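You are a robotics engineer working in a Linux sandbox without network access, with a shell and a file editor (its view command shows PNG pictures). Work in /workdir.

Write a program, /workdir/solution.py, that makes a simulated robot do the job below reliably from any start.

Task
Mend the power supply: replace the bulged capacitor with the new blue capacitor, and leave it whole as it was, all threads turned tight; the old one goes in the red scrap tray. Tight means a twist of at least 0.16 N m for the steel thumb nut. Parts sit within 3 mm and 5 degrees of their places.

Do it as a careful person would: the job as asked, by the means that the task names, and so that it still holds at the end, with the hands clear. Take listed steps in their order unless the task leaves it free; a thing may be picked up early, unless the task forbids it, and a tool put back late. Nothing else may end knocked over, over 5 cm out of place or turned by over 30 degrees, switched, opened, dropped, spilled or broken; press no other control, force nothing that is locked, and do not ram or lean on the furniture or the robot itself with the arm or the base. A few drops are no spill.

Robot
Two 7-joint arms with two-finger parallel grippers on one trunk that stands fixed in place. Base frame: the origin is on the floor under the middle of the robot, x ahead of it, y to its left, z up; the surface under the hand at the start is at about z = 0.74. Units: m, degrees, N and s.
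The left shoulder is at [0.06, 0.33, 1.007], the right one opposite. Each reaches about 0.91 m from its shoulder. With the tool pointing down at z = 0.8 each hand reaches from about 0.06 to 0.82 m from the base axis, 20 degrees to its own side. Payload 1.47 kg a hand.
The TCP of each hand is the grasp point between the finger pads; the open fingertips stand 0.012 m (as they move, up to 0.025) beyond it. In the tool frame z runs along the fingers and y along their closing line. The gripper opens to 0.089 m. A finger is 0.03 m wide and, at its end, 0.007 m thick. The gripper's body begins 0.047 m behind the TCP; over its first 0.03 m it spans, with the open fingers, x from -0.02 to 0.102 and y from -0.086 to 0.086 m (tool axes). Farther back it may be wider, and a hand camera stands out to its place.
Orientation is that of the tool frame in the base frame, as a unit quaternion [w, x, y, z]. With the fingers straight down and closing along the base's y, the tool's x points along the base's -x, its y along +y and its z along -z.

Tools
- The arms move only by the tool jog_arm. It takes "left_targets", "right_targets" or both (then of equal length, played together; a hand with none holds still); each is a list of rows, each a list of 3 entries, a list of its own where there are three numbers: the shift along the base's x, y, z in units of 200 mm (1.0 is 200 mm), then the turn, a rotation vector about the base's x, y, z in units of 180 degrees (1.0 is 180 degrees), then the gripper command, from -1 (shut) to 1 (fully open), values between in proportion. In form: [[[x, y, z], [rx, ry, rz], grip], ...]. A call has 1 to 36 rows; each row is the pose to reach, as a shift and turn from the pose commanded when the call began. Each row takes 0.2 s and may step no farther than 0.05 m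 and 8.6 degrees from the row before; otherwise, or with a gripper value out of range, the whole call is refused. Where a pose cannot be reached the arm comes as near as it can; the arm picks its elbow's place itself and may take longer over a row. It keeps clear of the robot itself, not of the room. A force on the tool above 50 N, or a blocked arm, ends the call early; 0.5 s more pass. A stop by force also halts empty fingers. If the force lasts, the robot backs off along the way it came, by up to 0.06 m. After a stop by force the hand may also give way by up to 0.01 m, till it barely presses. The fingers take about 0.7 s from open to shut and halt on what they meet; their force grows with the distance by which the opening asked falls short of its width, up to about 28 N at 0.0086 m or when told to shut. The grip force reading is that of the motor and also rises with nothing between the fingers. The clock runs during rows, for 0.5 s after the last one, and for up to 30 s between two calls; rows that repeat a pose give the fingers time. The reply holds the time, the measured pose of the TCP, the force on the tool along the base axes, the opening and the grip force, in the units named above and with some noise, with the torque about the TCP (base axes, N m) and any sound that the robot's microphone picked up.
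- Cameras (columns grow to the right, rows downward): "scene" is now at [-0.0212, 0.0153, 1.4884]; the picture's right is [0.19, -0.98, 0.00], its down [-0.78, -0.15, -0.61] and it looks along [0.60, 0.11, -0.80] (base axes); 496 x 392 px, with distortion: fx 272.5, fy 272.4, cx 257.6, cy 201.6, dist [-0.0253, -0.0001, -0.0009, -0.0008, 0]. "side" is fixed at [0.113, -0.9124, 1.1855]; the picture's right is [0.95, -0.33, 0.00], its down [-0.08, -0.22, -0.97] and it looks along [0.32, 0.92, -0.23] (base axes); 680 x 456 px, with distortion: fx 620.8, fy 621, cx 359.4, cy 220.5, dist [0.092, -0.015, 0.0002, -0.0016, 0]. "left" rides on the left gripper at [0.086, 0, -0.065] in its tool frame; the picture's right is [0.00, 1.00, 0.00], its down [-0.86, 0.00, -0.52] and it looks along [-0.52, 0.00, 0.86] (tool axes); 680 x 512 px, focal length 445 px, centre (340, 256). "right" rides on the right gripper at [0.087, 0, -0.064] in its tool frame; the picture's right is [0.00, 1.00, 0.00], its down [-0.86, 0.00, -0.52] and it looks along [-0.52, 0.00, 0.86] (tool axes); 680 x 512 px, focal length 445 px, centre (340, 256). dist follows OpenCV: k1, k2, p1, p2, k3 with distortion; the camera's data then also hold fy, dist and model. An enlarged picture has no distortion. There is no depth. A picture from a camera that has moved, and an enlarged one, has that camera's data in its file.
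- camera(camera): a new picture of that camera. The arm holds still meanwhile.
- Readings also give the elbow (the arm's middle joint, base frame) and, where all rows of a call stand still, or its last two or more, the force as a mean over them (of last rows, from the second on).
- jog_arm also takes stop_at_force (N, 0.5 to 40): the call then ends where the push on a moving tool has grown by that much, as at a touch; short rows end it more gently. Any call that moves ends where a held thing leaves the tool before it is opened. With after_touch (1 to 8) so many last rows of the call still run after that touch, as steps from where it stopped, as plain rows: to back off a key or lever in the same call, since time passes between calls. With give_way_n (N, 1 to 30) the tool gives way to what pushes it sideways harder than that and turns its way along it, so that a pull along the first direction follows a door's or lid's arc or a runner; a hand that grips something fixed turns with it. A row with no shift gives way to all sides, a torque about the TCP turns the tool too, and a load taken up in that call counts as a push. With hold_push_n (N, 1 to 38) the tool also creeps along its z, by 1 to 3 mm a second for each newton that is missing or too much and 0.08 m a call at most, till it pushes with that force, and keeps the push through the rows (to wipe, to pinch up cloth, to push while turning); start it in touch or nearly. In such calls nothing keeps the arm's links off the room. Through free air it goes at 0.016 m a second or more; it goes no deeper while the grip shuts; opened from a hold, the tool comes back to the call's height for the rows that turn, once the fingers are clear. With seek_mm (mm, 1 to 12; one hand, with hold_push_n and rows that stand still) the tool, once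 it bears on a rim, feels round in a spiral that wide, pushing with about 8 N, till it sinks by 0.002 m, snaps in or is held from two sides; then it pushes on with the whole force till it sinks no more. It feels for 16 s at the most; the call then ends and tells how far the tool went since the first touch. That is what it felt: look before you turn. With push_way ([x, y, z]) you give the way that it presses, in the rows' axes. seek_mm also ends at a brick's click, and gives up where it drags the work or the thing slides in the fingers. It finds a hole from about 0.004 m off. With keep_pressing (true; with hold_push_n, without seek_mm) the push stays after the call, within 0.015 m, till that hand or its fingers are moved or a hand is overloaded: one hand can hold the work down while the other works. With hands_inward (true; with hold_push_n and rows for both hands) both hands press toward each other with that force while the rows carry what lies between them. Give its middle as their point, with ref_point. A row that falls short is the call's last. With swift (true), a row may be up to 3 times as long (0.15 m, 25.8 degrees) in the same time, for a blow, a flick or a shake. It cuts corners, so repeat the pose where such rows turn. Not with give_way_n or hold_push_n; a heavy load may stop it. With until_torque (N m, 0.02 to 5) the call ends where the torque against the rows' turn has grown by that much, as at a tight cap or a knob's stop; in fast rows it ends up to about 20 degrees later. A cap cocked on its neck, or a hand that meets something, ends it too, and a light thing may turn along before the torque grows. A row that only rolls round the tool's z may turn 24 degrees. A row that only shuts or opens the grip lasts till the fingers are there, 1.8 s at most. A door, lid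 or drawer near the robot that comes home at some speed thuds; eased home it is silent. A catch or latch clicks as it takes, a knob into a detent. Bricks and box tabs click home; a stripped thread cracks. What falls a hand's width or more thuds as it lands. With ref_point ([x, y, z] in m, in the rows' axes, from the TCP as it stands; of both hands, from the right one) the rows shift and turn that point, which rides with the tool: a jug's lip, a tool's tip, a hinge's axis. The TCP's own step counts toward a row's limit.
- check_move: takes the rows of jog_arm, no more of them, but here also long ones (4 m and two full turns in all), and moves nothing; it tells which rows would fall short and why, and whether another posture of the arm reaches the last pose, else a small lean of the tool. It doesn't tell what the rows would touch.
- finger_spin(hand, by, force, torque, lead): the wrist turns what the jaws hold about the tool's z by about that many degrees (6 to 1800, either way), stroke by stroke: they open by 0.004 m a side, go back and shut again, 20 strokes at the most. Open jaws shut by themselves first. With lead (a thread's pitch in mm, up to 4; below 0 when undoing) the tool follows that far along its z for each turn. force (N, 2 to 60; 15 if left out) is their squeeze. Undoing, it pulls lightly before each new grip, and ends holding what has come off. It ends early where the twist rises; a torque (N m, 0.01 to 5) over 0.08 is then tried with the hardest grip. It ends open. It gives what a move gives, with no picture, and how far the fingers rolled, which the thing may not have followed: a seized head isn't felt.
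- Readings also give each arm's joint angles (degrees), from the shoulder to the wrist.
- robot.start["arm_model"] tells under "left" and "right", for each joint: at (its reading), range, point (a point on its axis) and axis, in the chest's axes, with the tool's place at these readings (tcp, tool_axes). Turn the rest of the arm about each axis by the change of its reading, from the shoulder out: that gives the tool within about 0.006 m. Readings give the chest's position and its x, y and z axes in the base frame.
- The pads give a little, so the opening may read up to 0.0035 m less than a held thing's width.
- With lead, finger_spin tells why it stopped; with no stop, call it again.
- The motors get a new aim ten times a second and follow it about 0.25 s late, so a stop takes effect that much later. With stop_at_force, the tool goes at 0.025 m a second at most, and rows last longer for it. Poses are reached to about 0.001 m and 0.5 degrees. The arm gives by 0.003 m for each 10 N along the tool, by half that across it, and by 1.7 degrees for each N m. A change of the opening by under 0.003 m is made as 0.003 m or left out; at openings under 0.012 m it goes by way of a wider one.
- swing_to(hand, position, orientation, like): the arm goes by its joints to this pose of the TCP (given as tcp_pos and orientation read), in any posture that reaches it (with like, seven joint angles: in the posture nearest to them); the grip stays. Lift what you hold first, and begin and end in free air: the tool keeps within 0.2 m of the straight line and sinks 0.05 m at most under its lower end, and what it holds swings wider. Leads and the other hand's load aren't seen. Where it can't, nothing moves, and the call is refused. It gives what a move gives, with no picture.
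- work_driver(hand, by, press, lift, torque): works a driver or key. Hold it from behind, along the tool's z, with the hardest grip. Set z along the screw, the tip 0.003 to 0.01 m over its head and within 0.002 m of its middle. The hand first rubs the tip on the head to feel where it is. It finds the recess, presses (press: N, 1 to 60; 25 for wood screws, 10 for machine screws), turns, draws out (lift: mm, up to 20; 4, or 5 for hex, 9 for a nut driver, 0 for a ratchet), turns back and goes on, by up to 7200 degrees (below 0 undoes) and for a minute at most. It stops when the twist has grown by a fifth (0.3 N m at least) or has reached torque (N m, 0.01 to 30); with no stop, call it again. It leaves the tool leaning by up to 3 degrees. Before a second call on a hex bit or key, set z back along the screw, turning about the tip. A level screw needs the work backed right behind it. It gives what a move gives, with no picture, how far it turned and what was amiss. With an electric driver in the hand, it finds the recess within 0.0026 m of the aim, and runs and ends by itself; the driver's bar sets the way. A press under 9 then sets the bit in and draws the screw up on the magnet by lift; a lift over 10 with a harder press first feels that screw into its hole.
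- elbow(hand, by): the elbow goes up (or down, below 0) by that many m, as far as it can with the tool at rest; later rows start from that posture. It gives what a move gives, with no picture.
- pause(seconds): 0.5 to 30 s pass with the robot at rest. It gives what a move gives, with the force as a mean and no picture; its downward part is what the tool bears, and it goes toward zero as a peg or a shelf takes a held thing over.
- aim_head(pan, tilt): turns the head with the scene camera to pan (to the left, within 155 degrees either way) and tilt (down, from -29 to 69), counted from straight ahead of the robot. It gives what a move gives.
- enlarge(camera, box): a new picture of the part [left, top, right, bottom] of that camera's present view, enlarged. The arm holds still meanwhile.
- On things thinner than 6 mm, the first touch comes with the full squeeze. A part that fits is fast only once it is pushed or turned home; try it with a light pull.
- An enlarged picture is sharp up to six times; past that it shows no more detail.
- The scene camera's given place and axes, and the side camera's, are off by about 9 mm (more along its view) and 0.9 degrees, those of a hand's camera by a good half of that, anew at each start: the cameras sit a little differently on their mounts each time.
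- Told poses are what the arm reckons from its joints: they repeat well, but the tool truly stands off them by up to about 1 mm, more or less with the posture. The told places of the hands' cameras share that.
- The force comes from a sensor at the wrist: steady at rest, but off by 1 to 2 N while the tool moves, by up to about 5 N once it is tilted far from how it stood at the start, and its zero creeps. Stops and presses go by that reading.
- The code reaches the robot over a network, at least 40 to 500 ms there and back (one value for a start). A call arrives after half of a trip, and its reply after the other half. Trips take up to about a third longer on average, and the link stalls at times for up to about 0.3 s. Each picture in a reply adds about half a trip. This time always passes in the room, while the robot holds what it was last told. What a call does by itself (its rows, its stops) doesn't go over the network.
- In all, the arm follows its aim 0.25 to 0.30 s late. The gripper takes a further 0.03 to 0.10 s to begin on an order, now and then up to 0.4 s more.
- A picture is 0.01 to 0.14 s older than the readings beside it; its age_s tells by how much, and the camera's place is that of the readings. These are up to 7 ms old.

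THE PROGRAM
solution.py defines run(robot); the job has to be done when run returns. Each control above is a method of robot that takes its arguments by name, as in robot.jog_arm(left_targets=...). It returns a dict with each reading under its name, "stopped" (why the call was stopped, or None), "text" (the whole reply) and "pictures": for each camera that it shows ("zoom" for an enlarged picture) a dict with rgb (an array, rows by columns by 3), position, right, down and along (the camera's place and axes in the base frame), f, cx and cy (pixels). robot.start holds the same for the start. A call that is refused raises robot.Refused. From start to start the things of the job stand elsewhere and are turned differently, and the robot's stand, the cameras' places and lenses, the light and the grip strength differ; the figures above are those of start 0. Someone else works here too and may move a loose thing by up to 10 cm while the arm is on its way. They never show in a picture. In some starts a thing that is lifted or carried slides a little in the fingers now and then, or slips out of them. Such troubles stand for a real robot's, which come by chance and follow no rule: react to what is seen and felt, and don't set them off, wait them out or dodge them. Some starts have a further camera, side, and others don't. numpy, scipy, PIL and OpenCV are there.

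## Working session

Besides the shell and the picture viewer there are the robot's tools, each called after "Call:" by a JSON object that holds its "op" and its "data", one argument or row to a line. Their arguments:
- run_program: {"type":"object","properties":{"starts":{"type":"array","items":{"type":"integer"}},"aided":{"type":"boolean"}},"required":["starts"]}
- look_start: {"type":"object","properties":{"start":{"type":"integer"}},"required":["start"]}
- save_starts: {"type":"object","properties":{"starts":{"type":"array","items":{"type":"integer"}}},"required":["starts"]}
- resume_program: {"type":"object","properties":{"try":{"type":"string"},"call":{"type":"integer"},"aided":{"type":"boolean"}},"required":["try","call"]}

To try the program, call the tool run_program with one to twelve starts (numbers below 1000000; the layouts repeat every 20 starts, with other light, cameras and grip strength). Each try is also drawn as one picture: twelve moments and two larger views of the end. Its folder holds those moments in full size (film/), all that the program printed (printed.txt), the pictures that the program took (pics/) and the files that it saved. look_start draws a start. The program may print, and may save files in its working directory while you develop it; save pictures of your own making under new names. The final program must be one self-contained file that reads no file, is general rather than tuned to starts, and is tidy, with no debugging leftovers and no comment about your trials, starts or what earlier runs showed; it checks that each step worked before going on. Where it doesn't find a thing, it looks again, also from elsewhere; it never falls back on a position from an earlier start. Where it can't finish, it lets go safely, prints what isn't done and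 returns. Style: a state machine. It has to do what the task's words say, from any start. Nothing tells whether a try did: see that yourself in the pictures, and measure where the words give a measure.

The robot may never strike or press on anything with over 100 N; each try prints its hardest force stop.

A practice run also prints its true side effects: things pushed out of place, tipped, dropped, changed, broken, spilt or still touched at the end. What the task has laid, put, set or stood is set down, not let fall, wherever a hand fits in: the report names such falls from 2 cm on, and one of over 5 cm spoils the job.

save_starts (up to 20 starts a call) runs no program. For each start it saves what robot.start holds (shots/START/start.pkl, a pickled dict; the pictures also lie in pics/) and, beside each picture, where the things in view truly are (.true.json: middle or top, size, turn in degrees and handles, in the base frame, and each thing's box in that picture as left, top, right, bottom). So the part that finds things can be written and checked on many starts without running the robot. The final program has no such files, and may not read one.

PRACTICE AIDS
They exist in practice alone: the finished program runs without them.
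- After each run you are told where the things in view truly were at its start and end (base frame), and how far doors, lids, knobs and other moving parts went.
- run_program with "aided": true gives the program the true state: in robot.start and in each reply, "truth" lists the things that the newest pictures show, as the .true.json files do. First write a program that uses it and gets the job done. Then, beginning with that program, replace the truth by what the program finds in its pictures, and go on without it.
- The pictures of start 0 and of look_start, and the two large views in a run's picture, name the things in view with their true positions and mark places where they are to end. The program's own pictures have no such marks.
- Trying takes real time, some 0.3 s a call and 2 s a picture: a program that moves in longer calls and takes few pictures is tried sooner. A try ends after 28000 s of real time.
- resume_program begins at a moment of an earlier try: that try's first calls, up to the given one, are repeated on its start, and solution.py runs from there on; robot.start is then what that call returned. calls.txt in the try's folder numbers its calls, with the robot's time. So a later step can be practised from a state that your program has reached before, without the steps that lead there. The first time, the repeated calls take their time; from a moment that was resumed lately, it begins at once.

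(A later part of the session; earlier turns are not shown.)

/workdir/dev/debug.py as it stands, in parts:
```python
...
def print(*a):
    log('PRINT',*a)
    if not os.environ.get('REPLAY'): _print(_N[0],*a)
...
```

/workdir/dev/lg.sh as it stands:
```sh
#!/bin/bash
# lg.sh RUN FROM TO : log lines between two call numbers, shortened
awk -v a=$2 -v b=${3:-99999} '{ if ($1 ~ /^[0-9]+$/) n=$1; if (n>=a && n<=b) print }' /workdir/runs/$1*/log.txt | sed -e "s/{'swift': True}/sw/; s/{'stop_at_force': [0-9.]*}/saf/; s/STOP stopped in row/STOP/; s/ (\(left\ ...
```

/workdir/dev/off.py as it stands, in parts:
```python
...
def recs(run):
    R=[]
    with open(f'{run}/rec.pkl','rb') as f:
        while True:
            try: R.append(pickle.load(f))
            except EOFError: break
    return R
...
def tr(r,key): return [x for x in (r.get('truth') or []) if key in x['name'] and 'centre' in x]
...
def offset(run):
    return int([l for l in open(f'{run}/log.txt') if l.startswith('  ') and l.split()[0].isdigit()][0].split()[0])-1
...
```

```bash
cd /workdir && W=220 dev/lg.sh 021_start0 256 276 | sed 's/ l=\[[^]]*\]//'; echo; W=220 dev/lg.sh 021_start2 212 256 ; python3 - <<'E'
import sys; sys.path.insert(0,'dev')
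from off import *
R=recs('runs/021_start0'); print(R[264][2]['stopped']); print(R[264][2]['text'][:900])
E
```

```text
 256 t=611.2 l n=4 d=[ 0. 0. 30.] r=0.0 p=[ 0.3669 -0.1899 0.7976] y=129.7 F=[-0.3, 0.2, -0.6] Tz=-0.01 w=0.0232 g=27.5 J7=-16 
== start_nut left thumb nut (call 256, t=611)
 257 t=617.3 l n=27 d=[178.6 436.6 103.8] r=170.1 p=[0.5454 0.2466 0.9009] y=-60.3 F=[-0.1, 0.6, -0.5] Tz=0.0 w=0.0232 g=28.2 J7=93 
 258 pause {'seconds': 0.5}
 259 camera 'left'
 fit NUT pic259 r=0.01 [0.5464 0.2451 0.8881] d=[ 1.1 -1.2 0. ] yaw=-100.16 sup=0.57 seen=1.00 tint=1.00 no 0.1s
 260 t=620.3 l n=4 d=[ -1. 1.2 -11. ] r=0.1 saf p=[0.5446 0.2472 0.8894] y=-59.9 F=[-0.4, 0.2, -0.5] Tz=0.0 w=0.0232 g=27.6 J7=92 
 261 t=622.5 l n=11 d=[ 0. 0.1 -10.9] r=0.0 saf p=[0.5442 0.2479 0.8839] y=-59.9 F=[-0.3, 0.6, -0.4] Tz=0.01 w=0.0232 g=27.5 J7=92 STOP 8
 262 t=626.0 l n=14 d=[ 0.3 -3.2 -0.7] r=260.0 {'hold_push_n': 3} p=[0.5442 0.2464 0.8831] y=39.9 F=[-2.0, 3.1, 0.4] Tz=0.02 w=0.0232 g=27.9 J7=-138 
 263 t=627.4 l n=4 d=[0. 0. 2.] r=0.0 p=[0.5442 0.2464 0.8831] y=39.8 F=[-3.2, 2.5, -0.8] Tz=0.02 w=0.0232 g=27.7 J7=-138 
 264 t=628.3 l n=1 d=[ 0. 0. 12.] r=0.0 p=[0.5414 0.2451 0.887 ] y=39.8 F=[-0.3, 0.5, -19.7] Tz=-0.02 w=0.0232 g=28.2 J7=-138 
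 265 t=629.2 l n=35 d=[ 3.2 2.5 13.9] r=260.2 p=[0.5461 0.2439 0.9223] y=48.2 F=[-0.3, 0.2, -0.6] Tz=0.01 w=0.0 g=22.7 J7=-127 STOP 3
PRINT start_nut: the load left the left hand
== recover left thumb nut (call 265, t=629)
 266 t=630.4 l n=1 d=[0. 0. 0.] r=0.0 p=[0.5467 0.2441 0.9229] y=48.4 F=[-0.2, 0.3, -0.6] Tz=0.0 w=0.0448 g=0.0 J7=-127 
== search left thumb nut (call 266, t=630)
 267 t=631.9 l n=1 d=[ 0.9 1.3 37.7] r=2.1 sw p=[0.5472 0.2455 0.9598] y=50.1 F=[0.0, 0.2, -0.4] Tz=-0.01 w=0.0883 g=0.1 J7=-124 
 268 camera 'left'
 fit NUT pic268 r=0.17 [0.4119 0.3088 0.754 ] d=[-135.1 63.6 0. ] yaw=8.41 sup=0.61 seen=1.00 tint=1.00 no 0.5s
 269 t=635.3 l n=10 d=[169.9 -0.2 0.1] r=122.6 sw p=[0.7169 0.2447 0.9595] y=172.8 F=[-0.2, -0.1, -0.6] Tz=0.01 w=0.0883 g=0.0 J7=-15 
 270 camera 'left'
 fit NUT pic270 r=0.17 [0.5599 0.3044 0.754 ] d=[-157. 59.2 0. ] yaw=8.41 sup=0.50 seen=1.00 tint=1.00 no 0.5s
 271 t=637.8 l n=5 d=[-85. 147.4 0.2] r=13.5 sw p=[0.6317 0.3914 0.9603] y=-173.8 F=[-0.2, 0.1, -0.5] Tz=0.0 w=0.0883 g=0.1 J7=-20 
 272 camera 'left'
 fit NUT pic272 r=0.17 [0.6582 0.2971 0.754 ] d=[ 26.2 -95.3 0. ] yaw=8.41 sup=0.53 seen=1.00 tint=1.00 no 0.6s
 273 t=640.3 l n=5 d=[-169.9 0.3 -0.1] r=2.6 sw p=[0.4619 0.3931 0.96 ] y=-170.8 F=[0.3, -0.1, -0.8] Tz=0.0 w=0.0883 g=0.0 J7=-19 
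 274 camera 'left'
 fit NUT pic274 r=0.17 [0.3993 0.2677 0.754 ] d=[ -62.7 -124.7 0. ] yaw=8.41 sup=0.64 seen=1.00 tint=1.00 OK 0.6s
== fetch left thumb nut (call 274, t=640)
 275 t=642.7 l n=4 d=[ -82.4 -121.2 -40. ] r=19.3 sw p=[0.3793 0.2719 0.9202] y=169.6 F=[0.5, 0.3, -0.4] Tz=0.01 w=0.0883 g=0.1 J7=-32 
 276 camera 'left'
 fit NUT pic276 r=0.02 [0.4014 0.2717 0.754 ] d=[2.1 3.9 0. ] yaw=8.41 sup=0.24 seen=1.00 tint=1.00 no 0.1s
 fit NUT pic276 r=0.13 [0.4129 0.2922 0.754 ] d=[13.7 24.4 0. ] yaw=8.41 sup=0.46 seen=1.00 tint=1.00 no 0.5s
PRINT fetch: no hand can get at the left thumb nut
== recover left thumb nut (call 276, t=643)

 212 t=620.4 l n=1 d=[0. 0. 2.] r=0.0 p=[0.6571 0.0431 0.8368] y=-57.6 l=[ 0.1 -0.2] F=[0.5, 2.1, 3.4] Tz=0.01 w=0.0265 g=27.9 J7=147 
 213 t=621.6 l n=1 d=[0. 0. 1.1] r=0.0 p=[0.6571 0.0431 0.8368] y=-57.6 l=[ 0.2 -0.4] F=[1.2, 1.8, 2.3] Tz=0.02 w=0.0265 g=28.2 J7=147 
 214 t=622.8 l n=1 d=[0. 0. 0.8] r=0.0 p=[0.657 0.0431 0.8369] y=-57.6 l=[ 0.2 -0.4] F=[2.1, 1.8, 1.2] Tz=0.01 w=0.0265 g=27.8 J7=147 
 215 t=624.6 l n=4 d=[0. 0. 2.] r=0.0 p=[0.657 0.0431 0.8369] y=-57.6 l=[ 0.2 -0.4] F=[3.3, 0.9, -1.7] Tz=0.02 w=0.0265 g=28.6 J7=147 
 216 t=625.9 l n=1 d=[0. 0. 0.] r=0.0 p=[0.6563 0.0421 0.8379] y=-57.6 l=[-0.2 0.3] F=[0.1, 0.0, -0.1] Tz=0.0 w=0.0323 g=0.0 J7=146 
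 217 t=627.3 l n=1 d=[0. 0. 0.] r=0.0 p=[0.6561 0.0426 0.8372] y=-57.6 l=[0.2 0.1] F=[0.4, 0.3, -0.1] Tz=0.0 w=0.0405 g=0.0 J7=147 
 218 t=629.3 l n=5 d=[-0.2 -0.1 65. ] r=0.0 p=[0.6557 0.0429 0.9023] y=-57.6 l=[0.2 0.1] F=[0.7, 0.1, -0.5] Tz=-0.01 w=0.0405 g=0.0 J7=147 
 219 t=632.5 l n=11 d=[-3.7 2.7 10.2] r=168.2 sw p=[0.6521 0.045 0.9126] y=134.0 l=[ 0.3 -0.1] F=[0.3, 0.1, 0.2] Tz=0.0 w=0.0888 g=0.1 J7=-12 
 220 camera 'left'
 fit NEW_CAP pic220 r=0.01 [0.6568 0.0421 0.838 ] d=[1. 0.1 0. ] yaw=-135.81 sup=0.88 seen=1.00 tint=1.00 OK 0.1s
== fetch clamp bar (call 220, t=632)
 221 t=636.3 l n=9 d=[-129. 143.2 -82.5] r=90.1 sw p=[0.5231 0.1881 0.8299] y=-135.8 l=[-0. 0.1] F=[0.3, 0.1, -0.4] Tz=-0.01 w=0.0416 g=0.1 J7=64 
 222 camera 'left'
 fit BAR pic222 r=0.02 [0.5186 0.1847 0.746 ] d=[1.1 1.7 0. ] yaw=44.13 sup=0.73 seen=0.58 tint=1.00 OK 0.2s
 223 t=642.1 l n=12 d=[ 1.1 1.8 -70.5] r=0.1 saf p=[0.5245 0.1902 0.764 ] y=-136.0 l=[-0.1 -0. ] F=[0.5, 0.2, 0.3] Tz=0.01 w=0.0416 g=0.6 J7=66 STOP 11
 224 t=643.2 l n=1 d=[0. 0. 1.6] r=0.0 p=[0.5244 0.1901 0.7648] y=-136.0 l=[-0.1 -0. ] F=[0.6, -0.1, 0.0] Tz=0.0 w=0.0416 g=0.1 J7=66 
 225 t=644.6 l n=1 d=[0. 0. 0.] r=0.0 p=[0.5246 0.1901 0.765 ] y=-136.0 l=[-0.1 -0. ] F=[0.4, -0.2, 0.6] Tz=-0.01 w=0.028 g=27.6 J7=66 
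 226 t=646.4 l n=4 d=[ 0. 0. 30.] r=0.0 p=[0.5243 0.1902 0.7955] y=-136.0 l=[-0.1 -0. ] F=[0.4, 0.3, -0.9] Tz=-0.01 w=0.028 g=27.7 J7=65 
== put_on clamp bar (call 226, t=646)
 227 t=650.8 l n=17 d=[ 137.1 -153.9 101.8] r=89.9 p=[0.6615 0.0361 0.8975] y=134.6 l=[ 0.1 -0. ] F=[0.4, 0.2, -1.0] Tz=0.0 w=0.028 g=27.8 J7=-11 
 228 pause {'seconds': 0.5}
 229 camera 'left'
 fit BAR pic229 r=0.01 [0.6535 0.0435 0.8782] d=[-2.4 1.4 0. ] yaw=-45.72 sup=0.40 seen=0.14 tint=1.00 no 0.2s
 230 t=655.0 l n=4 d=[ 2.4 -1.4 -9.1] r=0.3 saf p=[0.6638 0.0349 0.8884] y=134.1 l=[0.2 0.1] F=[0.4, 0.2, -1.0] Tz=-0.01 w=0.028 g=27.8 J7=-12 
 231 t=657.4 l n=26 d=[ 0. -0. -29.1] r=0.0 saf p=[0.6645 0.035 0.8842] y=133.9 l=[-0. -0.1] F=[0.0, 0.8, 0.3] Tz=-0.01 w=0.028 g=28.1 J7=-12 STOP 7
 232 t=658.6 l n=1 d=[0. 0. 3.8] r=0.0 p=[0.6639 0.0348 0.8878] y=133.9 l=[0.1 0.5] F=[0.0, 0.2, -0.8] Tz=-0.01 w=0.028 g=28.1 J7=-12 
 233 t=661.2 l n=26 d=[ 0.5 -0.8 -28.9] r=0.2 saf p=[0.665 0.0337 0.8841] y=133.9 l=[-0. -0.4] F=[0.0, 0.3, 0.6] Tz=-0.01 w=0.028 g=27.5 J7=-12 STOP 8
 234 t=662.5 l n=1 d=[0. 0. 3.9] r=0.0 p=[0.6637 0.0337 0.887 ] y=133.9 l=[-0. 0.3] F=[-0.1, 0.1, -1.2] Tz=-0.01 w=0.028 g=27.9 J7=-12 
 235 t=665.0 l n=25 d=[ -0.9 1.8 -28.3] r=0.1 saf p=[0.664 0.0355 0.8839] y=133.9 l=[-0.5 -0.2] F=[0.1, 0.7, 0.2] Tz=-0.01 w=0.028 g=28.2 J7=-12 STOP 8
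 236 t=666.3 l n=1 d=[0. 0. 4.1] r=0.0 p=[0.6638 0.0355 0.8881] y=134.0 l=[-0.4 -0.1] F=[0.5, 0.1, -1.0] Tz=-0.01 w=0.028 g=27.8 J7=-12 
 237 t=668.8 l n=26 d=[ 0.7 -0. -29.1] r=0.4 saf p=[0.6644 0.0358 0.8844] y=134.0 l=[ 0.1 -0.2] F=[0.0, 0.3, 0.1] Tz=-0.01 w=0.028 g=27.5 J7=-12 STOP 8
 238 t=670.0 l n=1 d=[0. 0. 3.6] r=0.0 p=[0.6645 0.036 0.8874] y=133.9 l=[0.1 0.5] F=[0.0, 0.1, -0.7] Tz=-0.01 w=0.028 g=27.9 J7=-12 
 239 t=672.6 l n=25 d=[ -1.3 -1.8 -28.6] r=0.2 saf p=[0.6636 0.0334 0.8841] y=133.9 l=[-0. -0.4] F=[0.0, 0.1, 0.5] Tz=0.0 w=0.028 g=28.2 J7=-12 STOP 8
 240 t=673.7 l n=1 d=[0. 0. 3.9] r=0.0 p=[0.6623 0.0346 0.8877] y=134.0 l=[-0. 0.3] F=[0.2, 0.4, -0.7] Tz=0.0 w=0.028 g=27.8 J7=-12 
 241 t=676.3 l n=25 d=[ 2.2 0.6 -28.8] r=0.1 saf p=[0.6658 0.0344 0.8842] y=133.9 l=[-0.2 0.1] F=[-0.5, 1.0, 1.6] Tz=0.0 w=0.028 g=28.1 J7=-12 STOP 8
 242 t=677.5 l n=1 d=[0. 0. 3.8] r=0.0 p=[0.6652 0.0347 0.8868] y=134.0 l=[-0. 0.3] F=[0.3, -0.2, -0.9] Tz=-0.01 w=0.028 g=28.2 J7=-12 
 243 t=680.0 l n=25 d=[ -2.5 0.2 -28.2] r=0.1 saf p=[0.6632 0.0345 0.884 ] y=133.9 l=[-0.3 -0.1] F=[0.4, 0.2, 0.7] Tz=-0.01 w=0.028 g=28.1 J7=-12 STOP 8
 244 t=681.2 l n=1 d=[0. 0. 4.] r=0.0 p=[0.663 0.0349 0.8882] y=134.0 l=[ 0.2 -0.1] F=[0.3, 0.4, -0.8] Tz=-0.01 w=0.028 g=28.0 J7=-12 
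 245 t=683.7 l n=26 d=[ 0.8 1. -29.1] r=0.2 saf p=[0.6638 0.0355 0.8843] y=134.0 l=[0. 0.1] F=[0.2, 0.5, 0.3] Tz=0.0 w=0.028 g=28.3 J7=-12 STOP 7
 246 t=684.8 l n=1 d=[0. 0. 3.7] r=0.0 p=[0.6634 0.0357 0.8885] y=133.8 l=[0.1 0.2] F=[0.5, -0.2, -0.7] Tz=-0.01 w=0.028 g=28.3 J7=-12 
 247 t=687.3 l n=26 d=[ 0.3 -1.8 -29.3] r=0.2 saf p=[0.6636 0.0339 0.884 ] y=134.3 l=[-0.3 -0.1] F=[0.3, 0.2, 0.0] Tz=0.01 w=0.028 g=27.6 J7=-12 STOP 8
 248 t=688.6 l n=1 d=[0. 0. 4.] r=0.0 p=[0.6635 0.0337 0.8881] y=134.4 l=[-0.2 0.3] F=[0.3, 0.4, -0.8] Tz=-0.01 w=0.028 g=28.0 J7=-12 
PRINT put_on: the clamp bar does not go over the studs
== recover clamp bar (call 248, t=689)
 249 t=689.9 l n=2 d=[ 0. 0. 20.] r=0.0 p=[0.6638 0.0345 0.9082] y=134.4 l=[-0.3 0.2] F=[0.4, -0.2, -1.2] Tz=-0.01 w=0.028 g=28.2 J7=-12 
== park clamp bar (call 249, t=690)
 250 t=695.0 l n=18 d=[-201.7 96. -118.1] r=89.7 p=[0.4623 0.1301 0.7899] y=-136.1 l=[-0.2 0.2] F=[-0.1, -0.1, -1.1] Tz=-0.01 w=0.028 g=27.8 J7=74 
 251 t=698.3 l n=14 d=[ -0.1 -0. -33. ] r=0.1 saf p=[0.4625 0.13 0.7651] y=-136.1 l=[-0. 0.1] F=[0.8, 0.3, -0.8] Tz=-0.01 w=0.028 g=27.8 J7=75 STOP 9
 252 t=699.7 l n=1 d=[0. 0. 0.] r=0.0 p=[0.4624 0.13 0.7651] y=-136.1 l=[-0.2 0.2] F=[0.5, 0.0, -0.3] Tz=-0.01 w=0.0332 g=0.0 J7=75 
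 253 t=701.1 l n=1 d=[0. 0. 0.] r=0.0 p=[0.4624 0.1301 0.7651] y=-136.1 l=[-0.2 0.2] F=[0.5, 0.4, -0.6] Tz=0.0 w=0.0424 g=0.1 J7=75 
 254 t=703.1 l n=5 d=[ 0.1 0. 65. ] r=0.0 p=[0.4619 0.1303 0.8299] y=-136.1 l=[-0.1 0.1] F=[0.3, 0.0, -0.4] Tz=-0.01 w=0.0424 g=0.0 J7=72 
== fetch clamp bar (call 254, t=703)
 255 t=704.4 l n=1 d=[-1.7 -2.7 0.4] r=0.3 sw p=[0.4608 0.1276 0.8305] y=-136.1 l=[-0.2 0.2] F=[0.5, 0.3, 0.2] Tz=-0.01 w=0.0424 g=0.1 J7=73 
 256 camera 'left'
 fit BAR pic256 r=0.02 [0.4691 0.1371 0.746 ] d=[14.3 15.1 0. ] yaw=44.02 sup=0.22 seen=0.50 tint=1.00 no 0.2s
 fit BAR pic256 r=0.13 [0.5022 0.1691 0.746 ] d=[47.4 47.1 0. ] yaw=43.98 sup=0.79 seen=0.50 tint=1.00 OK 1.3s
stopped in row 3 (left hand): the held thing left the tool; the commanded pose is now the measured one
t: 629.2
left_tcp_pos: [0.5461, 0.2439, 0.9223]
left_orientation: [0.004, -0.408, 0.913, -0.004]
left_force: [-0.3, 0.2, -0.6]
left_wrist_torque: [-0.04, -0.02, 0.01]
left_gripper_width: 0.0
left_gripper_force: 22.7
left_joint angles: [50.1, 8.9, -41.9, 116.5, 7.4, 56.4, -127.2]
left_elbow: [0.1409, 0.288, 1.2899]
right_tcp_pos: [0.3297, -0.4398, 1.0768]
right_orientation: [-0.002, 0.981, -0.193, 0.001]
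right_force: [0.1, 0.2, 0.5]
right_wrist_torque: [-0.02, 0.03, 0.0]
right_gripper_width: 0.0888
right_gripper_force: 0.0
right_joint angles: [6.3, -39.6, -19.4, 130.8, -12.1, 87.1, 13.9]
right_elbow: [-0.0859, -0.364, 1.2641]
left joints allow a turn about the tool's z of: [50.0, -330.0]
chest position: [-0.0001, -0.0001, 1.007]
chest axes: [[1.0, 0.0, 0.0001], [0.0, 1.0, 0.0], [-0.0001, 0.0, 1.0]]
head pan, tilt: [10.8, 52.7]
stopped in row 3 (left hand): the held thing left the tool; th
```

```bash
cd /workdir && cat dev/fits.py; grep -A1 "camera" runs/021_start2/log.txt | grep "fit BAR" | cut -c1-140; python3 dev/fits.py runs/021_start2 229 265
```

```text
# fits.py RUN [call ...] : draw the logged fits on their pictures -> dev/v.png
exec(open('/workdir/dev/off.py').read())
run=sys.argv[1]; want=[int(a) for a in sys.argv[2:] if a.isdigit()]; crop='crop' in sys.argv
F=[]
with open(f'{run}/fits.pkl','rb') as f:
    while True:
        try: F.append(pickle.load(f))
        except EOFError: break
off=0
first=[l for l in open(f'{run}/log.txt') if l.startswith('  ') and l.split()[0].isdigit()][0]; off=int(first.split()[0])-1
ims=[]
for n,c,p,r in pics(run):
    n+=off
    if want and n not in want: continue
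    pic=mkpic(c,p,r); fs=[f for f in F if f[0]==n]
    if fs: pic.eye,pic.axes=fs[-1][2],fs[-1][3]
    items=[(globals()[f[1]],Pose(f[4],f[5])) for f in fs]
    t=f'{n} '+' '.join(f'{f[1]}:{f[6]:.2f}' for f in fs)
    if crop and fs: ims.append(draw(pic,items[-1:],(fs[-1][4],110),2,t))
    else: ims.append(draw(pic,items,None,1 if len(want)!=1 else 1.6,t))
sheet(ims,min(len(ims),4 if crop else 2 if len(ims)<=4 else 3))
     fit BAR pic175 r=0.01 [0.6551 0.0442 0.8449] d=[-0.7  2.1  0.9] yaw=-45.02 sup=0.80 seen=0.63 tint=1.00 OK 0.3s
     fit BAR pic222 r=0.02 [0.5186 0.1847 0.746 ] d=[1.1 1.7 0. ] yaw=44.13 sup=0.73 seen=0.58 tint=1.00 OK 0.2s
     fit BAR pic229 r=0.01 [0.6535 0.0435 0.8782] d=[-2.4  1.4  0. ] yaw=-45.72 sup=0.40 seen=0.14 tint=1.00 no 0.2s
     fit BAR pic256 r=0.02 [0.4691 0.1371 0.746 ] d=[14.3 15.1  0. ] yaw=44.02 sup=0.22 seen=0.50 tint=1.00 no 0.2s
     fit BAR pic258 r=0.02 [0.5018 0.1686 0.746 ] d=[-0.4 -0.4  0. ] yaw=43.96 sup=0.75 seen=0.59 tint=1.00 OK 0.2s
     fit BAR pic265 r=0.01 [0.6471 0.0501 0.8779] d=[-9.1  8.1  0. ] yaw=-45.87 sup=0.44 seen=0.52 tint=1.00 no 0.2s
     fit BAR pic292 r=0.02 [0.4628 0.1316 0.746 ] d=[8.1 9.6 0. ] yaw=43.89 sup=0.84 seen=0.50 tint=1.00 OK 0.2s
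     fit BAR pic299 r=0.01 [0.6565 0.041  0.8784] d=[ 0.2 -1.3  0. ] yaw=-45.88 sup=0.66 seen=0.15 tint=1.00 no 0.2s
     fit BAR pic326 r=0.02 [0.4533 0.1221 0.746 ] d=[-1.4  0.1  0. ] yaw=44.01 sup=0.76 seen=0.60 tint=1.00 OK 0.2s
     fit BAR pic333 r=0.01 [0.6567 0.0406 0.8786] d=[ 0.4 -1.6  0. ] yaw=-45.48 sup=0.79 seen=0.10 tint=1.00 no 0.2s
     fit BAR pic360 r=0.02 [0.4528 0.1215 0.746 ] d=[-2.  -0.5  0. ] yaw=44.05 sup=0.76 seen=0.60 tint=1.00 OK 0.1s
     fit BAR pic367 r=0.01 [0.6565 0.041  0.8781] d=[ 0.6 -1.5  0. ] yaw=-45.77 sup=0.82 seen=0.10 tint=1.00 no 0.2s
```

View /workdir/dev/v.png

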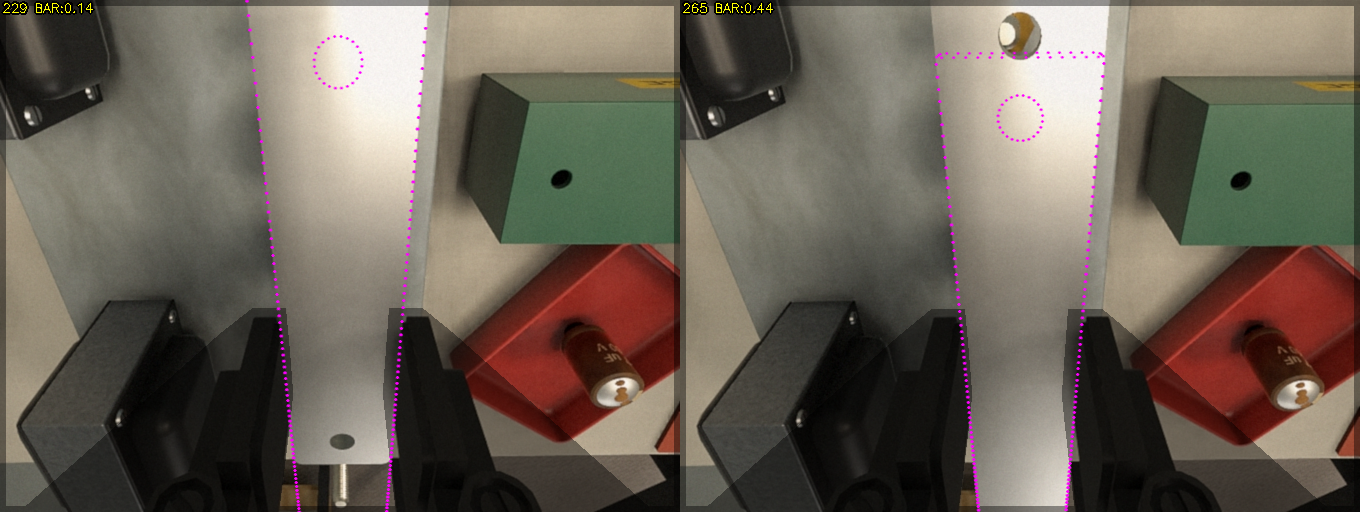

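```bash
cd /workdir && cat > dev/tr.py <<'E'
# tr.py RUN NAME FROM TO : truth of a thing per call
exec(open('/workdir/dev/off.py').read())
run=glob.glob(f'/workdir/runs/{sys.argv[1]}*')[0]; o=offset(run); last=None
for i,(n,kw,r) in enumerate(recs(run)):
    k=i+1+o
    if not int(sys.argv[3])<=k<=int(sys.argv[4]): continue
    t=[{a:b for a,b in x.items() if a not in('name','box','size')} for x in (r.get('truth') or []) if sys.argv[2] in x['name']]
    s=str([[v for v in x.values()] for x in t])
    if s!=last: print(k,n,s[:230])
    last=s
E
python3 dev/tr.py 021_start2 bar 175 335; python3 - <<'E'
import sys; sys.path.insert(0,'dev')
from off import *
R=recs('runs/021_start2'); print(R[221][2]['truth'][0]); print(R[226][2].keys()); print(R[226][2]['text'][:400])
E
W=200 dev/lg.sh 021_start2 257 265
```

```text
175 camera [[[0.657, 0.042, 0.841], -45.0, 0, [0.838, 0.844]]]
178 jog_arm [[[0.656, 0.042, 0.871], -45.0, 0, [0.867, 0.874]]]
179 jog_arm [[[0.52, 0.184, 0.768], 44.0, 0, [0.765, 0.772]]]
180 jog_arm [[[0.52, 0.184, 0.743], 44.0, 0, [0.74, 0.746]]]
206 camera []
220 camera [[[0.52, 0.184, 0.743], 44.0, 0, [0.74, 0.746]]]
223 jog_arm [[[0.569, 0.224, 0.743], 44.0, 0, [0.74, 0.746]]]
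225 jog_arm [[[0.565, 0.229, 0.743], 44.0, 0, [0.74, 0.746]]]
226 jog_arm [[[0.565, 0.229, 0.773], 44.0, 0, [0.77, 0.776]]]
227 jog_arm [[[0.701, -0.004, 0.876], -45.0, 0, [0.872, 0.879]]]
228 pause [[[0.701, -0.005, 0.875], -46.0, 0, [0.872, 0.878]]]
230 jog_arm [[[0.703, -0.006, 0.866], -46.0, 0, [0.863, 0.869]]]
231 jog_arm [[[0.704, -0.006, 0.862], -46.0, 0, [0.859, 0.866]]]
232 jog_arm [[[0.703, -0.006, 0.866], -46.0, 0, [0.862, 0.869]]]
233 jog_arm [[[0.704, -0.007, 0.862], -46.0, 0, [0.859, 0.866]]]
234 jog_arm [[[0.703, -0.007, 0.865], -46.0, 0, [0.862, 0.868]]]
235 jog_arm [[[0.703, -0.006, 0.862], -46.0, 0, [0.859, 0.866]]]
236 jog_arm [[[0.703, -0.006, 0.866], -46.0, 0, [0.863, 0.87]]]
237 jog_arm [[[0.704, -0.005, 0.862], -46.0, 0, [0.859, 0.866]]]
238 jog_arm [[[0.703, -0.005, 0.865], -46.0, 0, [0.861, 0.869]]]
239 jog_arm [[[0.703, -0.008, 0.862], -46.0, 0, [0.859, 0.866]]]
240 jog_arm [[[0.702, -0.007, 0.866], -46.0, 0, [0.863, 0.869]]]
241 jog_arm [[[0.705, -0.007, 0.862], -46.0, 0, [0.859, 0.866]]]
242 jog_arm [[[0.704, -0.006, 0.865], -46.0, 0, [0.862, 0.868]]]
243 jog_arm [[[0.702, -0.007, 0.862], -46.0, 0, [0.859, 0.866]]]
244 jog_arm [[[0.702, -0.006, 0.866], -46.0, 0, [0.863, 0.869]]]
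245 jog_arm [[[0.703, -0.005, 0.862], -46.0, 0, [0.859, 0.866]]]
246 jog_arm [[[0.702, -0.005, 0.867], -46.0, 0, [0.863, 0.87]]]
247 jog_arm [[[0.703, -0.007, 0.862], -46.0, 1, [0.859, 0.866]]]
248 jog_arm [[[0.703, -0.007, 0.866], -46.0, 0, [0.863, 0.869]]]
249 jog_arm [[[0.703, -0.007, 0.886], -46.0, 0, [0.883, 0.89]]]
250 jog_arm [[[0.503, 0.169, 0.768], 44.0, 0, [0.765, 0.771]]]
251 jog_arm [[[0.503, 0.168, 0.743], 44.0, 0, [0.74, 0.746]]]
261 jog_arm [[[0.503, 0.169, 0.743], 44.0, 0, [0.74, 0.746]]]
262 jog_arm [[[0.502, 0.169, 0.772], 44.0, 0, [0.769, 0.775]]]
263 jog_arm [[[0.657, 0.04, 0.876], -45.0, 0, [0.872, 0.879]]]
264 pause [[[0.657, 0.04, 0.875], -46.0, 0, [0.872, 0.878]]]
266 jog_arm [[[0.666, 0.033, 0.865], -46.0, 0, [0.862, 0.869]]]
267 jog_arm [[[0.667, 0.032, 0.862], -46.0, 0, [0.859, 0.866]]]
268 jog_arm [[[0.665, 0.032, 0.866], -46.0, 0, [0.863, 0.869]]]
269 jog_arm [[[0.667, 0.032, 0.863], -46.0, 0, [0.859, 0.866]]]
270 jog_arm [[[0.666, 0.032, 0.866], -46.0, 0, [0.863, 0.87]]]
271 jog_arm [[[0.665, 0.033, 0.862], -46.0, 0, [0.859, 0.866]]]
272 jog_arm [[[0.665, 0.033, 0.866], -46.0, 0, [0.863, 0.869]]]
273 jog_arm [[[0.667, 0.033, 0.862], -46.0, 0, [0.859, 0.866]]]
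274 jog_arm [[[0.666, 0.034, 0.866], -46.0, 0, [0.863, 0.869]]]
275 jog_arm [[[0.665, 0.032, 0.862], -46.0, 0, [0.859, 0.866]]]
276 jog_arm [[[0.665, 0.032, 0.865], -46.0, 0, [0.862, 0.869]]]
277 jog_arm [[[0.667, 0.032, 0.862], -46.0, 0, [0.859, 0.866]]]
278 jog_arm [[[0.666, 0.032, 0.866], -46.0, 0, [0.862, 0.869]]]
279 jog_arm [[[0.665, 0.032, 0.862], -46.0, 0, [0.859, 0.866]]]
280 jog_arm [[[0.665, 0.032, 0.866], -46.0, 0, [0.863, 0.869]]]
281 jog_arm [[[0.665, 0.034, 0.863], -46.0, 0, [0.859, 0.866]]]
282 jog_arm [[[0.665, 0.034, 0.867], -46.0, 0, [0.863, 0.87]]]
283 jog_arm [[[0.667, 0.031, 0.862], -46.0, 0, [0.858, 0.866]]]
284 jog_arm [[[0.666, 0.031, 0.866], -46.0, 0, [0.862, 0.87]]]
285 jog_arm [[[0.666, 0.031, 0.886], -46.0, 0, [0.882, 0.889]]]
286 jog_arm [[[0.463, 0.132, 0.766], 44.0, 1, [0.762, 0.77]]]
287 jog_arm [[[0.464, 0.131, 0.743], 44.0, 0, [0.74, 0.747]]]
288 jog_arm [[[0.464, 0.131, 0.743], 44.0, 0, [0.74, 0.746]]]
295 jog_arm [[[0.464, 0.132, 0.743], 44.0, 0, [0.74, 0.746]]]
296 jog_arm [[[0.463, 0.132, 0.773], 44.0, 0, [0.77, 0.777]]]
297 jog_arm [[[0.657, 0.041, 0.876], -46.0, 0, [0.873, 0.879]]]
300 jog_arm [[[0.656, 0.042, 0.866], -46.0, 0, [0.863, 0.869]]]
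301 jog_arm [[[0.657, 0.043, 0.86], -46.0, 1, [0.856, 0.864]]]
302 jog_arm [[[0.656, 0.042, 0.866], -46.0, 0, [0.863, 0.87]]]
303 jog_arm [[[0.658, 0.042, 0.86], -46.0, 0, [0.857, 0.864]]]
304 jog_arm [[[0.657, 0.041, 0.866], -46.0, 0, [0.863, 0.869]]]
305 jog_arm [[[0.656, 0.043, 0.861], -46.0, 0, [0.858, 0.864]]]
306 jog_arm [[[0.655, 0.042, 0.866], -46.0, 0, [0.863, 0.869]]]
307 jog_arm [[[0.657, 0.043, 0.859], -46.0, 0, [0.856, 0.863]]]
308 jog_arm [[[0.657, 0.042, 0.867], -46.0, 0, [0.864, 0.871]]]
309 jog_arm [[[0.655, 0.042, 0.862], -46.0, 1, [0.858, 0.866]]]
310 jog_arm [[[0.655, 0.042, 0.866], -46.0, 0, [0.862, 0.869]]]
311 jog_arm [[[0.658, 0.042, 0.861], -46.0, 0, [0.857, 0.864]]]
312 jog_arm [[[0.657, 0.042, 0.866], -46.0, 0, [0.863, 0.87]]]
313 jog_arm [[[0.656, 0.042, 0.861], -46.0, 0, [0.857, 0.865]]]
314 jog_arm [[[0.655, 0.042, 0.866], -46.0, 0, [0.863, 0.869]]]
315 jog_arm [[[0.657, 0.043, 0.859], -46.0, 0, [0.855, 0.862]]]
316 jog_arm [[[0.656, 0.042, 0.867], -46.0, 0, [0.864, 0.87]]]
317 jog_arm [[[0.657, 0.042, 0.861], -46.0, 0, [0.858, 0.864]]]
318 jog_arm [[[0.655, 0.041, 0.866], -46.0, 0, [0.863, 0.869]]]
319 jog_arm [[[0.656, 0.041, 0.886], -46.0, 0, [0.883, 0.889]]]
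320 jog_arm [[[0.454, 0.122, 0.768], 44.0, 0, [0.765, 0.772]]]
321 jog_arm [[[0.455, 0.122, 0.743], 44.0, 0, [0.74, 0.746]]]
330 jog_arm [[[0.454, 0.122, 0.773], 44.0, 0, [0.77, 0.777]]]
331 jog_arm [[[0.657, 0.041, 0.875], -46.0, 0, [0.872, 0.879]]]
332 pause [[[0.657, 0.041, 0.876], -45.0, 0, [0.872, 0.879]]]
334 jog_arm [[[0.656, 0.042, 0.866], -45.0, 0, [0.863, 0.869]]]
335 jog_arm [[[0.657, 0.043, 0.86], -46.0, 1, [0.856, 0.864]]]
{'name': 'aluminium clamp bar', 'centre': [0.52, 0.184, 0.743], 'size': [0.184, 0.028, 0.006], 'yaw': 44.0, 'tilt': 0, 'foot_top_z': [0.74, 0.746]}
dict_keys(['stopped', 'text', 't', 'left_tcp_pos', 'left_orientation', 'left_force', 'left_wrist_torque', 'left_gripper_width', 'left_gripper_force', 'left_joint angles', 'left_elbow', 'right_tcp_pos', 'right_orientation', 'right_force', 'right_wrist_torque', 'right_gripper_width', 'right_gripper_force', 'right_joint angles', 'right_elbow', "left joints allow a turn about the tool's z of", 'chest position', 'chest axes', 'head pan, tilt', 'truth', 'pictures'])
t: 650.8
left_tcp_pos: [0.6615, 0.0361, 0.8975]
left_orientation: [-0.001, 0.923, -0.386, 0.0]
left_force: [0.4, 0.2, -1.0]
left_wrist_torque: [-0.01, 0.07, 0.0]
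left_gripper_width: 0.028
left_gripper_force: 27.8
left_joint angles: [13.0, 47.0, 22.8, 62.7, -17.3, 73.5, -11.4]
left_elbow: [0.296, 0.255, 1.1721]
right_tcp_pos: [0.3298, -0.4395, 1.0772]
right_orientation: [0.001, 0.981, -0.192, 0.001
 257 t=708.0 l n=2 d=[47.3 47. -0.1] r=0.2 sw p=[0.5076 0.1748 0.8301] y=-136.1 l=[-0.2 0.3] F=[0.1, 0.5, 0.1] Tz=-0.01 w=0.0424 g=0.0 J7=65 
 258 camera 'left'
 fit BAR pic258 r=0.02 [0.5018 0.1686 0.746 ] d=[-0.4 -0.4 0. ] yaw=43.96 sup=0.75 seen=0.59 tint=1.00 OK 0.2s
 259 t=713.6 l n=12 d=[ -0.3 -0.5 -70.5] r=0.1 saf p=[0.5072 0.1738 0.7638] y=-136.1 l=[ 0. -0.1] F=[0.4, 0.2, 0.2] Tz=0.0 w=0.042 g=0.1 J7=68 STOP 11
 260 t=714.8 l n=1 d=[0. 0. 1.6] r=0.0 p=[0.5071 0.1738 0.7651] y=-136.1 l=[ 0.1 -0.1] F=[0.4, 0.1, -0.2] Tz=0.0 w=0.0424 g=0.1 J7=68 
 261 t=717.1 l n=1 d=[0. 0. 0.] r=0.0 p=[0.5075 0.1738 0.7659] y=-136.1 l=[ 0.3 -0. ] F=[-0.6, 0.9, 5.0] Tz=-0.11 w=0.028 g=27.8 J7=68 
 262 t=719.8 l n=4 d=[ 0. 0. 30.] r=0.0 p=[0.507 0.1738 0.7948] y=-136.1 l=[0.1 0. ] F=[0.3, 0.1, -0.9] Tz=-0.01 w=0.028 g=27.6 J7=67 
== put_on clamp bar (call 262, t=720)
 263 t=724.5 l n=18 d=[ 154.1 -137.3 102.9] r=89.8 p=[0.6617 0.0361 0.8984] y=134.6 l=[-0.2 -0.4] F=[0.1, 0.5, -0.6] Tz=0.0 w=0.028 g=27.8 J7=-12 
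 264 pause {'seconds': 0.5}
 265 camera 'left'
 fit BAR pic265 r=0.01 [0.6471 0.0501 0.8779] d=[-9.1 8.1 0. ] yaw=-45.87 sup=0.44 seen=0.52 tint=1.00 no 0.2s
```

```bash
cd /workdir && for s in 0 2 3 4 5 6 7; do echo "start $s"; awk '/^== /{st=$2; nm=$3; n=0} st=="lift_off" && /fit /{print "  off ",$2,$5,$6,$7,$8,$9,$10,$11,$12,$13,$14} st=="put_on" && /stop_at_force/{n++} st=="put_on" && /fit /{print "  on  ",n,$0}' runs/021_start$s/log.txt | sed 's/  */ /g; s/fit //; s/pic[0-9]* r=0.01//; s/tint.*//' | head -9; done
```

```text
start 0
 off COVER [0.5456 0.1658 0.8505] d=[ 0. 1.4 -0.5] yaw=-90.01 sup=0.86 seen=0.59
 off STRIP [0.5456 0.165 0.8476] d=[ 0. 0.5 -0.4] yaw=-90.06 sup=0.90 seen=0.58
 off BAR [0.5463 0.1658 0.8447] d=[0.7 1.3 0.7] yaw=-89.99 sup=0.79 seen=0.61 
 on 0 BAR  [0.5467 0.1646 0.8783] d=[ 0.7 -0.3 0. ] yaw=-89.83 sup=0.51 seen=0.26 
 on 2 BAR  [0.546 0.165 0.8447] d=[0.4 0.5 0.7] yaw=-90.30 sup=0.78 seen=0.61 
 on 0 STRIP  [0.5462 0.1667 0.8762] d=[0.6 2.1 0. ] yaw=-89.86 sup=0.60 seen=0.10 
 on 2 STRIP  [0.5461 0.1643 0.8479] d=[ 0.5 -0.1 -0.1] yaw=-90.31 sup=0.87 seen=0.58 
 on 0 COVER  [0.5464 0.1646 0.9317] d=[ 0.7 -0.3 0. ] yaw=-89.98 sup=0.91 seen=0.09 
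 on 2 COVER  [0.5461 0.1651 0.8506] d=[ 0.6 0.7 -0.4] yaw=-89.91 sup=0.86 seen=0.59 
start 2
 off COVER [0.656 0.0435 0.8506] d=[ 0.1 1.4 -0.4] yaw=-45.02 sup=0.85 seen=0.56
 off STRIP [0.6565 0.0427 0.8484] d=[0.6 0.7 0.4] yaw=-45.03 sup=0.90 seen=0.56 
 off BAR [0.6551 0.0442 0.8449] d=[-0.7 2.1 0.9] yaw=-45.02 sup=0.80 seen=0.63 
 on 0 BAR  [0.6535 0.0435 0.8782] d=[-2.4 1.4 0. ] yaw=-45.72 sup=0.40 seen=0.14 
 on 0 BAR  [0.6471 0.0501 0.8779] d=[-9.1 8.1 0. ] yaw=-45.87 sup=0.44 seen=0.52 
 on 0 BAR  [0.6565 0.041 0.8784] d=[ 0.2 -1.3 0. ] yaw=-45.88 sup=0.66 seen=0.15 
 on 0 BAR  [0.6567 0.0406 0.8786] d=[ 0.4 -1.6 0. ] yaw=-45.48 sup=0.79 seen=0.10 
 on 0 BAR  [0.6565 0.041 0.8781] d=[ 0.6 -1.5 0. ] yaw=-45.77 sup=0.82 seen=0.10 
start 3
 off COVER [0.5458 0.0166 0.8502] d=[-0.2 0.8 -0.8] yaw=-89.98 sup=0.82 seen=0.59 
 off STRIP [0.5466 0.0162 0.8476] d=[ 0.6 0.5 -0.4] yaw=-89.88 sup=0.87 seen=0.58
 off BAR [0.5467 0.0176 0.8449] d=[0.6 1.8 0.9] yaw=-89.94 sup=0.73 seen=0.61 
 on 0 BAR  [0.5465 0.0186 0.8781] d=[0.3 2.4 0. ] yaw=-89.57 sup=0.58 seen=0.53 
 on 2 BAR  [0.5466 0.0153 0.844 ] d=[ 0.6 -0.5 0. ] yaw=-89.94 sup=0.75 seen=0.61 
 on 0 STRIP  [0.5471 0.0165 0.8763] d=[0.7 0.8 0. ] yaw=-89.81 sup=0.60 seen=0.10 
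 on 2 STRIP  [0.5467 0.0162 0.8477] d=[ 0.7 0.4 -0.3] yaw=-89.80 sup=0.87 seen=0.58 
 on 0 COVER  [0.5466 0.0167 0.9318] d=[0.6 0.8 0. ] yaw=-89.84 sup=0.68 seen=0.09 
 on 2 COVER  [0.5468 0.0161 0.8503] d=[ 0.8 0.3 -0.7] yaw=-90.00 sup=0.89 seen=0.59 
start 4
 off COVER [ 0.5442 -0.0338 0.8501] d=[-0.8 0.5 -0.9] yaw=-89.96 sup=0.85 seen=0.41
 off STRIP [ 0.5442 -0.0346 0.8476] d=[-0.9 -0.2 -0.4] yaw=-90.06 sup=0.84 seen=1.00
 off BAR [ 0.5444 -0.0341 0.8443] d=[-0.6 0.2 0.3] yaw=-90.17 sup=0.74 seen=1.00
 on 0 BAR  [ 0.5453 -0.0343 0.8782] d=[ 0.3 -0.1 0. ] yaw=-90.16 sup=0.62 seen=0.53 
 on 3 BAR  [ 0.5445 -0.0352 0.844 ] d=[-0.5 -0.8 0. ] yaw=-90.23 sup=0.86 seen=1.00 
 on 0 STRIP  [ 0.5456 -0.0331 0.8763] d=[0.2 1.1 0. ] yaw=-90.12 sup=0.72 seen=0.52 
 on 2 STRIP  [ 0.5453 -0.0337 0.8479] d=[ 0.3 0.6 -0.1] yaw=-90.12 sup=0.83 seen=1.00 
 on 0 COVER  [ 0.5449 -0.0347 0.9318] d=[ 0.1 -0.4 0. ] yaw=-89.87 sup=0.76 seen=0.06 
 on 2 COVER  [ 0.5454 -0.0341 0.8502] d=[ 0.4 0.2 -0.8] yaw=-89.86 sup=0.90 seen=0.41 
start 5
 off COVER [0.5957 0.0648 0.8512] d=[ 0.2 -0. 0.2] yaw=-89.99 sup=0.87 seen=0.65
 off STRIP [0.5958 0.0648 0.8488] d=[ 0.3 -0. 0.8] yaw=-89.96 sup=0.91 seen=1.00
 off BAR [0.5962 0.065 0.845 ] d=[0.8 0.3 1. ] yaw=-89.96 sup=0.79
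 on 0 BAR  [0.5964 0.0648 0.8781] d=[0.4 0.5 0. ] yaw=-89.95 sup=0.61 seen=0.52 
 on 4 BAR  [0.5953 0.065 0.845 ] d=[-0.2 0.2 1. ] yaw=-89.86 sup=0.78 seen=1.00 
 on 0 STRIP  [0.5962 0.0643 0.8757] d=[ 0.7 -0.6 0. ] yaw=-89.83 sup=0.58 seen=0.51 
 on 2 STRIP  [0.5955 0.0649 0.8486] d=[0. 0.1 0.6] yaw=-89.94 sup=0.90 seen=1.00 
 on 0 COVER  [0.5964 0.0645 0.9321] d=[ 0.6 -0.4 0. ] yaw=-90.02 sup=0.70 seen=0.39 
 on 2 COVER  [0.5961 0.0648 0.8513] d=[0.6 0. 0.3] yaw=-89.92 sup=0.79 seen=0.63 
start 6
 off COVER [0.5449 0.1166 0.8506] d=[-0.1 0.4 -0.4] yaw=-89.98 sup=0.83 seen=0.59 
 off STRIP [0.5449 0.1156 0.8481] d=[-0.1 -0.6 0.1] yaw=-89.96 sup=0.89 seen=0.56 
 off BAR [0.5457 0.115 0.8454] d=[ 0.7 -1.3 1.4] yaw=-89.96 sup=0.83 seen=0.58
start 7
 off COVER [0.4953 0.0159 0.8509] d=[-0.4 1. -0.1] yaw=-89.89 sup=0.87 seen=0.59 
 off STRIP [0.4957 0.0166 0.8485] d=[0.1 1.6 0.5] yaw=-89.78 sup=0.87 seen=0.60 
 off BAR [0.4961 0.0165 0.8452] d=[0.5 1.5 1.2] yaw=-89.69 sup=0.87 seen=0.61 
 on 0 BAR  [0.4964 0.0133 0.8783] d=[ 0.9 -1.5 0. ] yaw=-89.26 sup=0.67 seen=0.15 
 on 2 BAR  [0.4959 0.0158 0.8453] d=[0.2 0.9 1.3] yaw=-89.68 sup=0.82 seen=0.61 
 on 0 STRIP  [0.4962 0.0146 0.8756] d=[ 0.7 -0.4 0. ] yaw=-89.17 sup=0.53 seen=0.10 
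 on 2 STRIP  [0.4957 0.0153 0.8489] d=[0.1 0.3 0.9] yaw=-90.05 sup=0.93 seen=0.60 
 on 0 COVER  [0.4966 0.013 0.9324] d=[ 0.5 -2.2 0. ] yaw=-89.24 sup=0.88 seen=0.09 
 on 2 COVER  [0.496 0.0165 0.851 ] d=[ 0.3 1.5 -0. ] yaw=-89.77 sup=0.84 seen=0.59 
```

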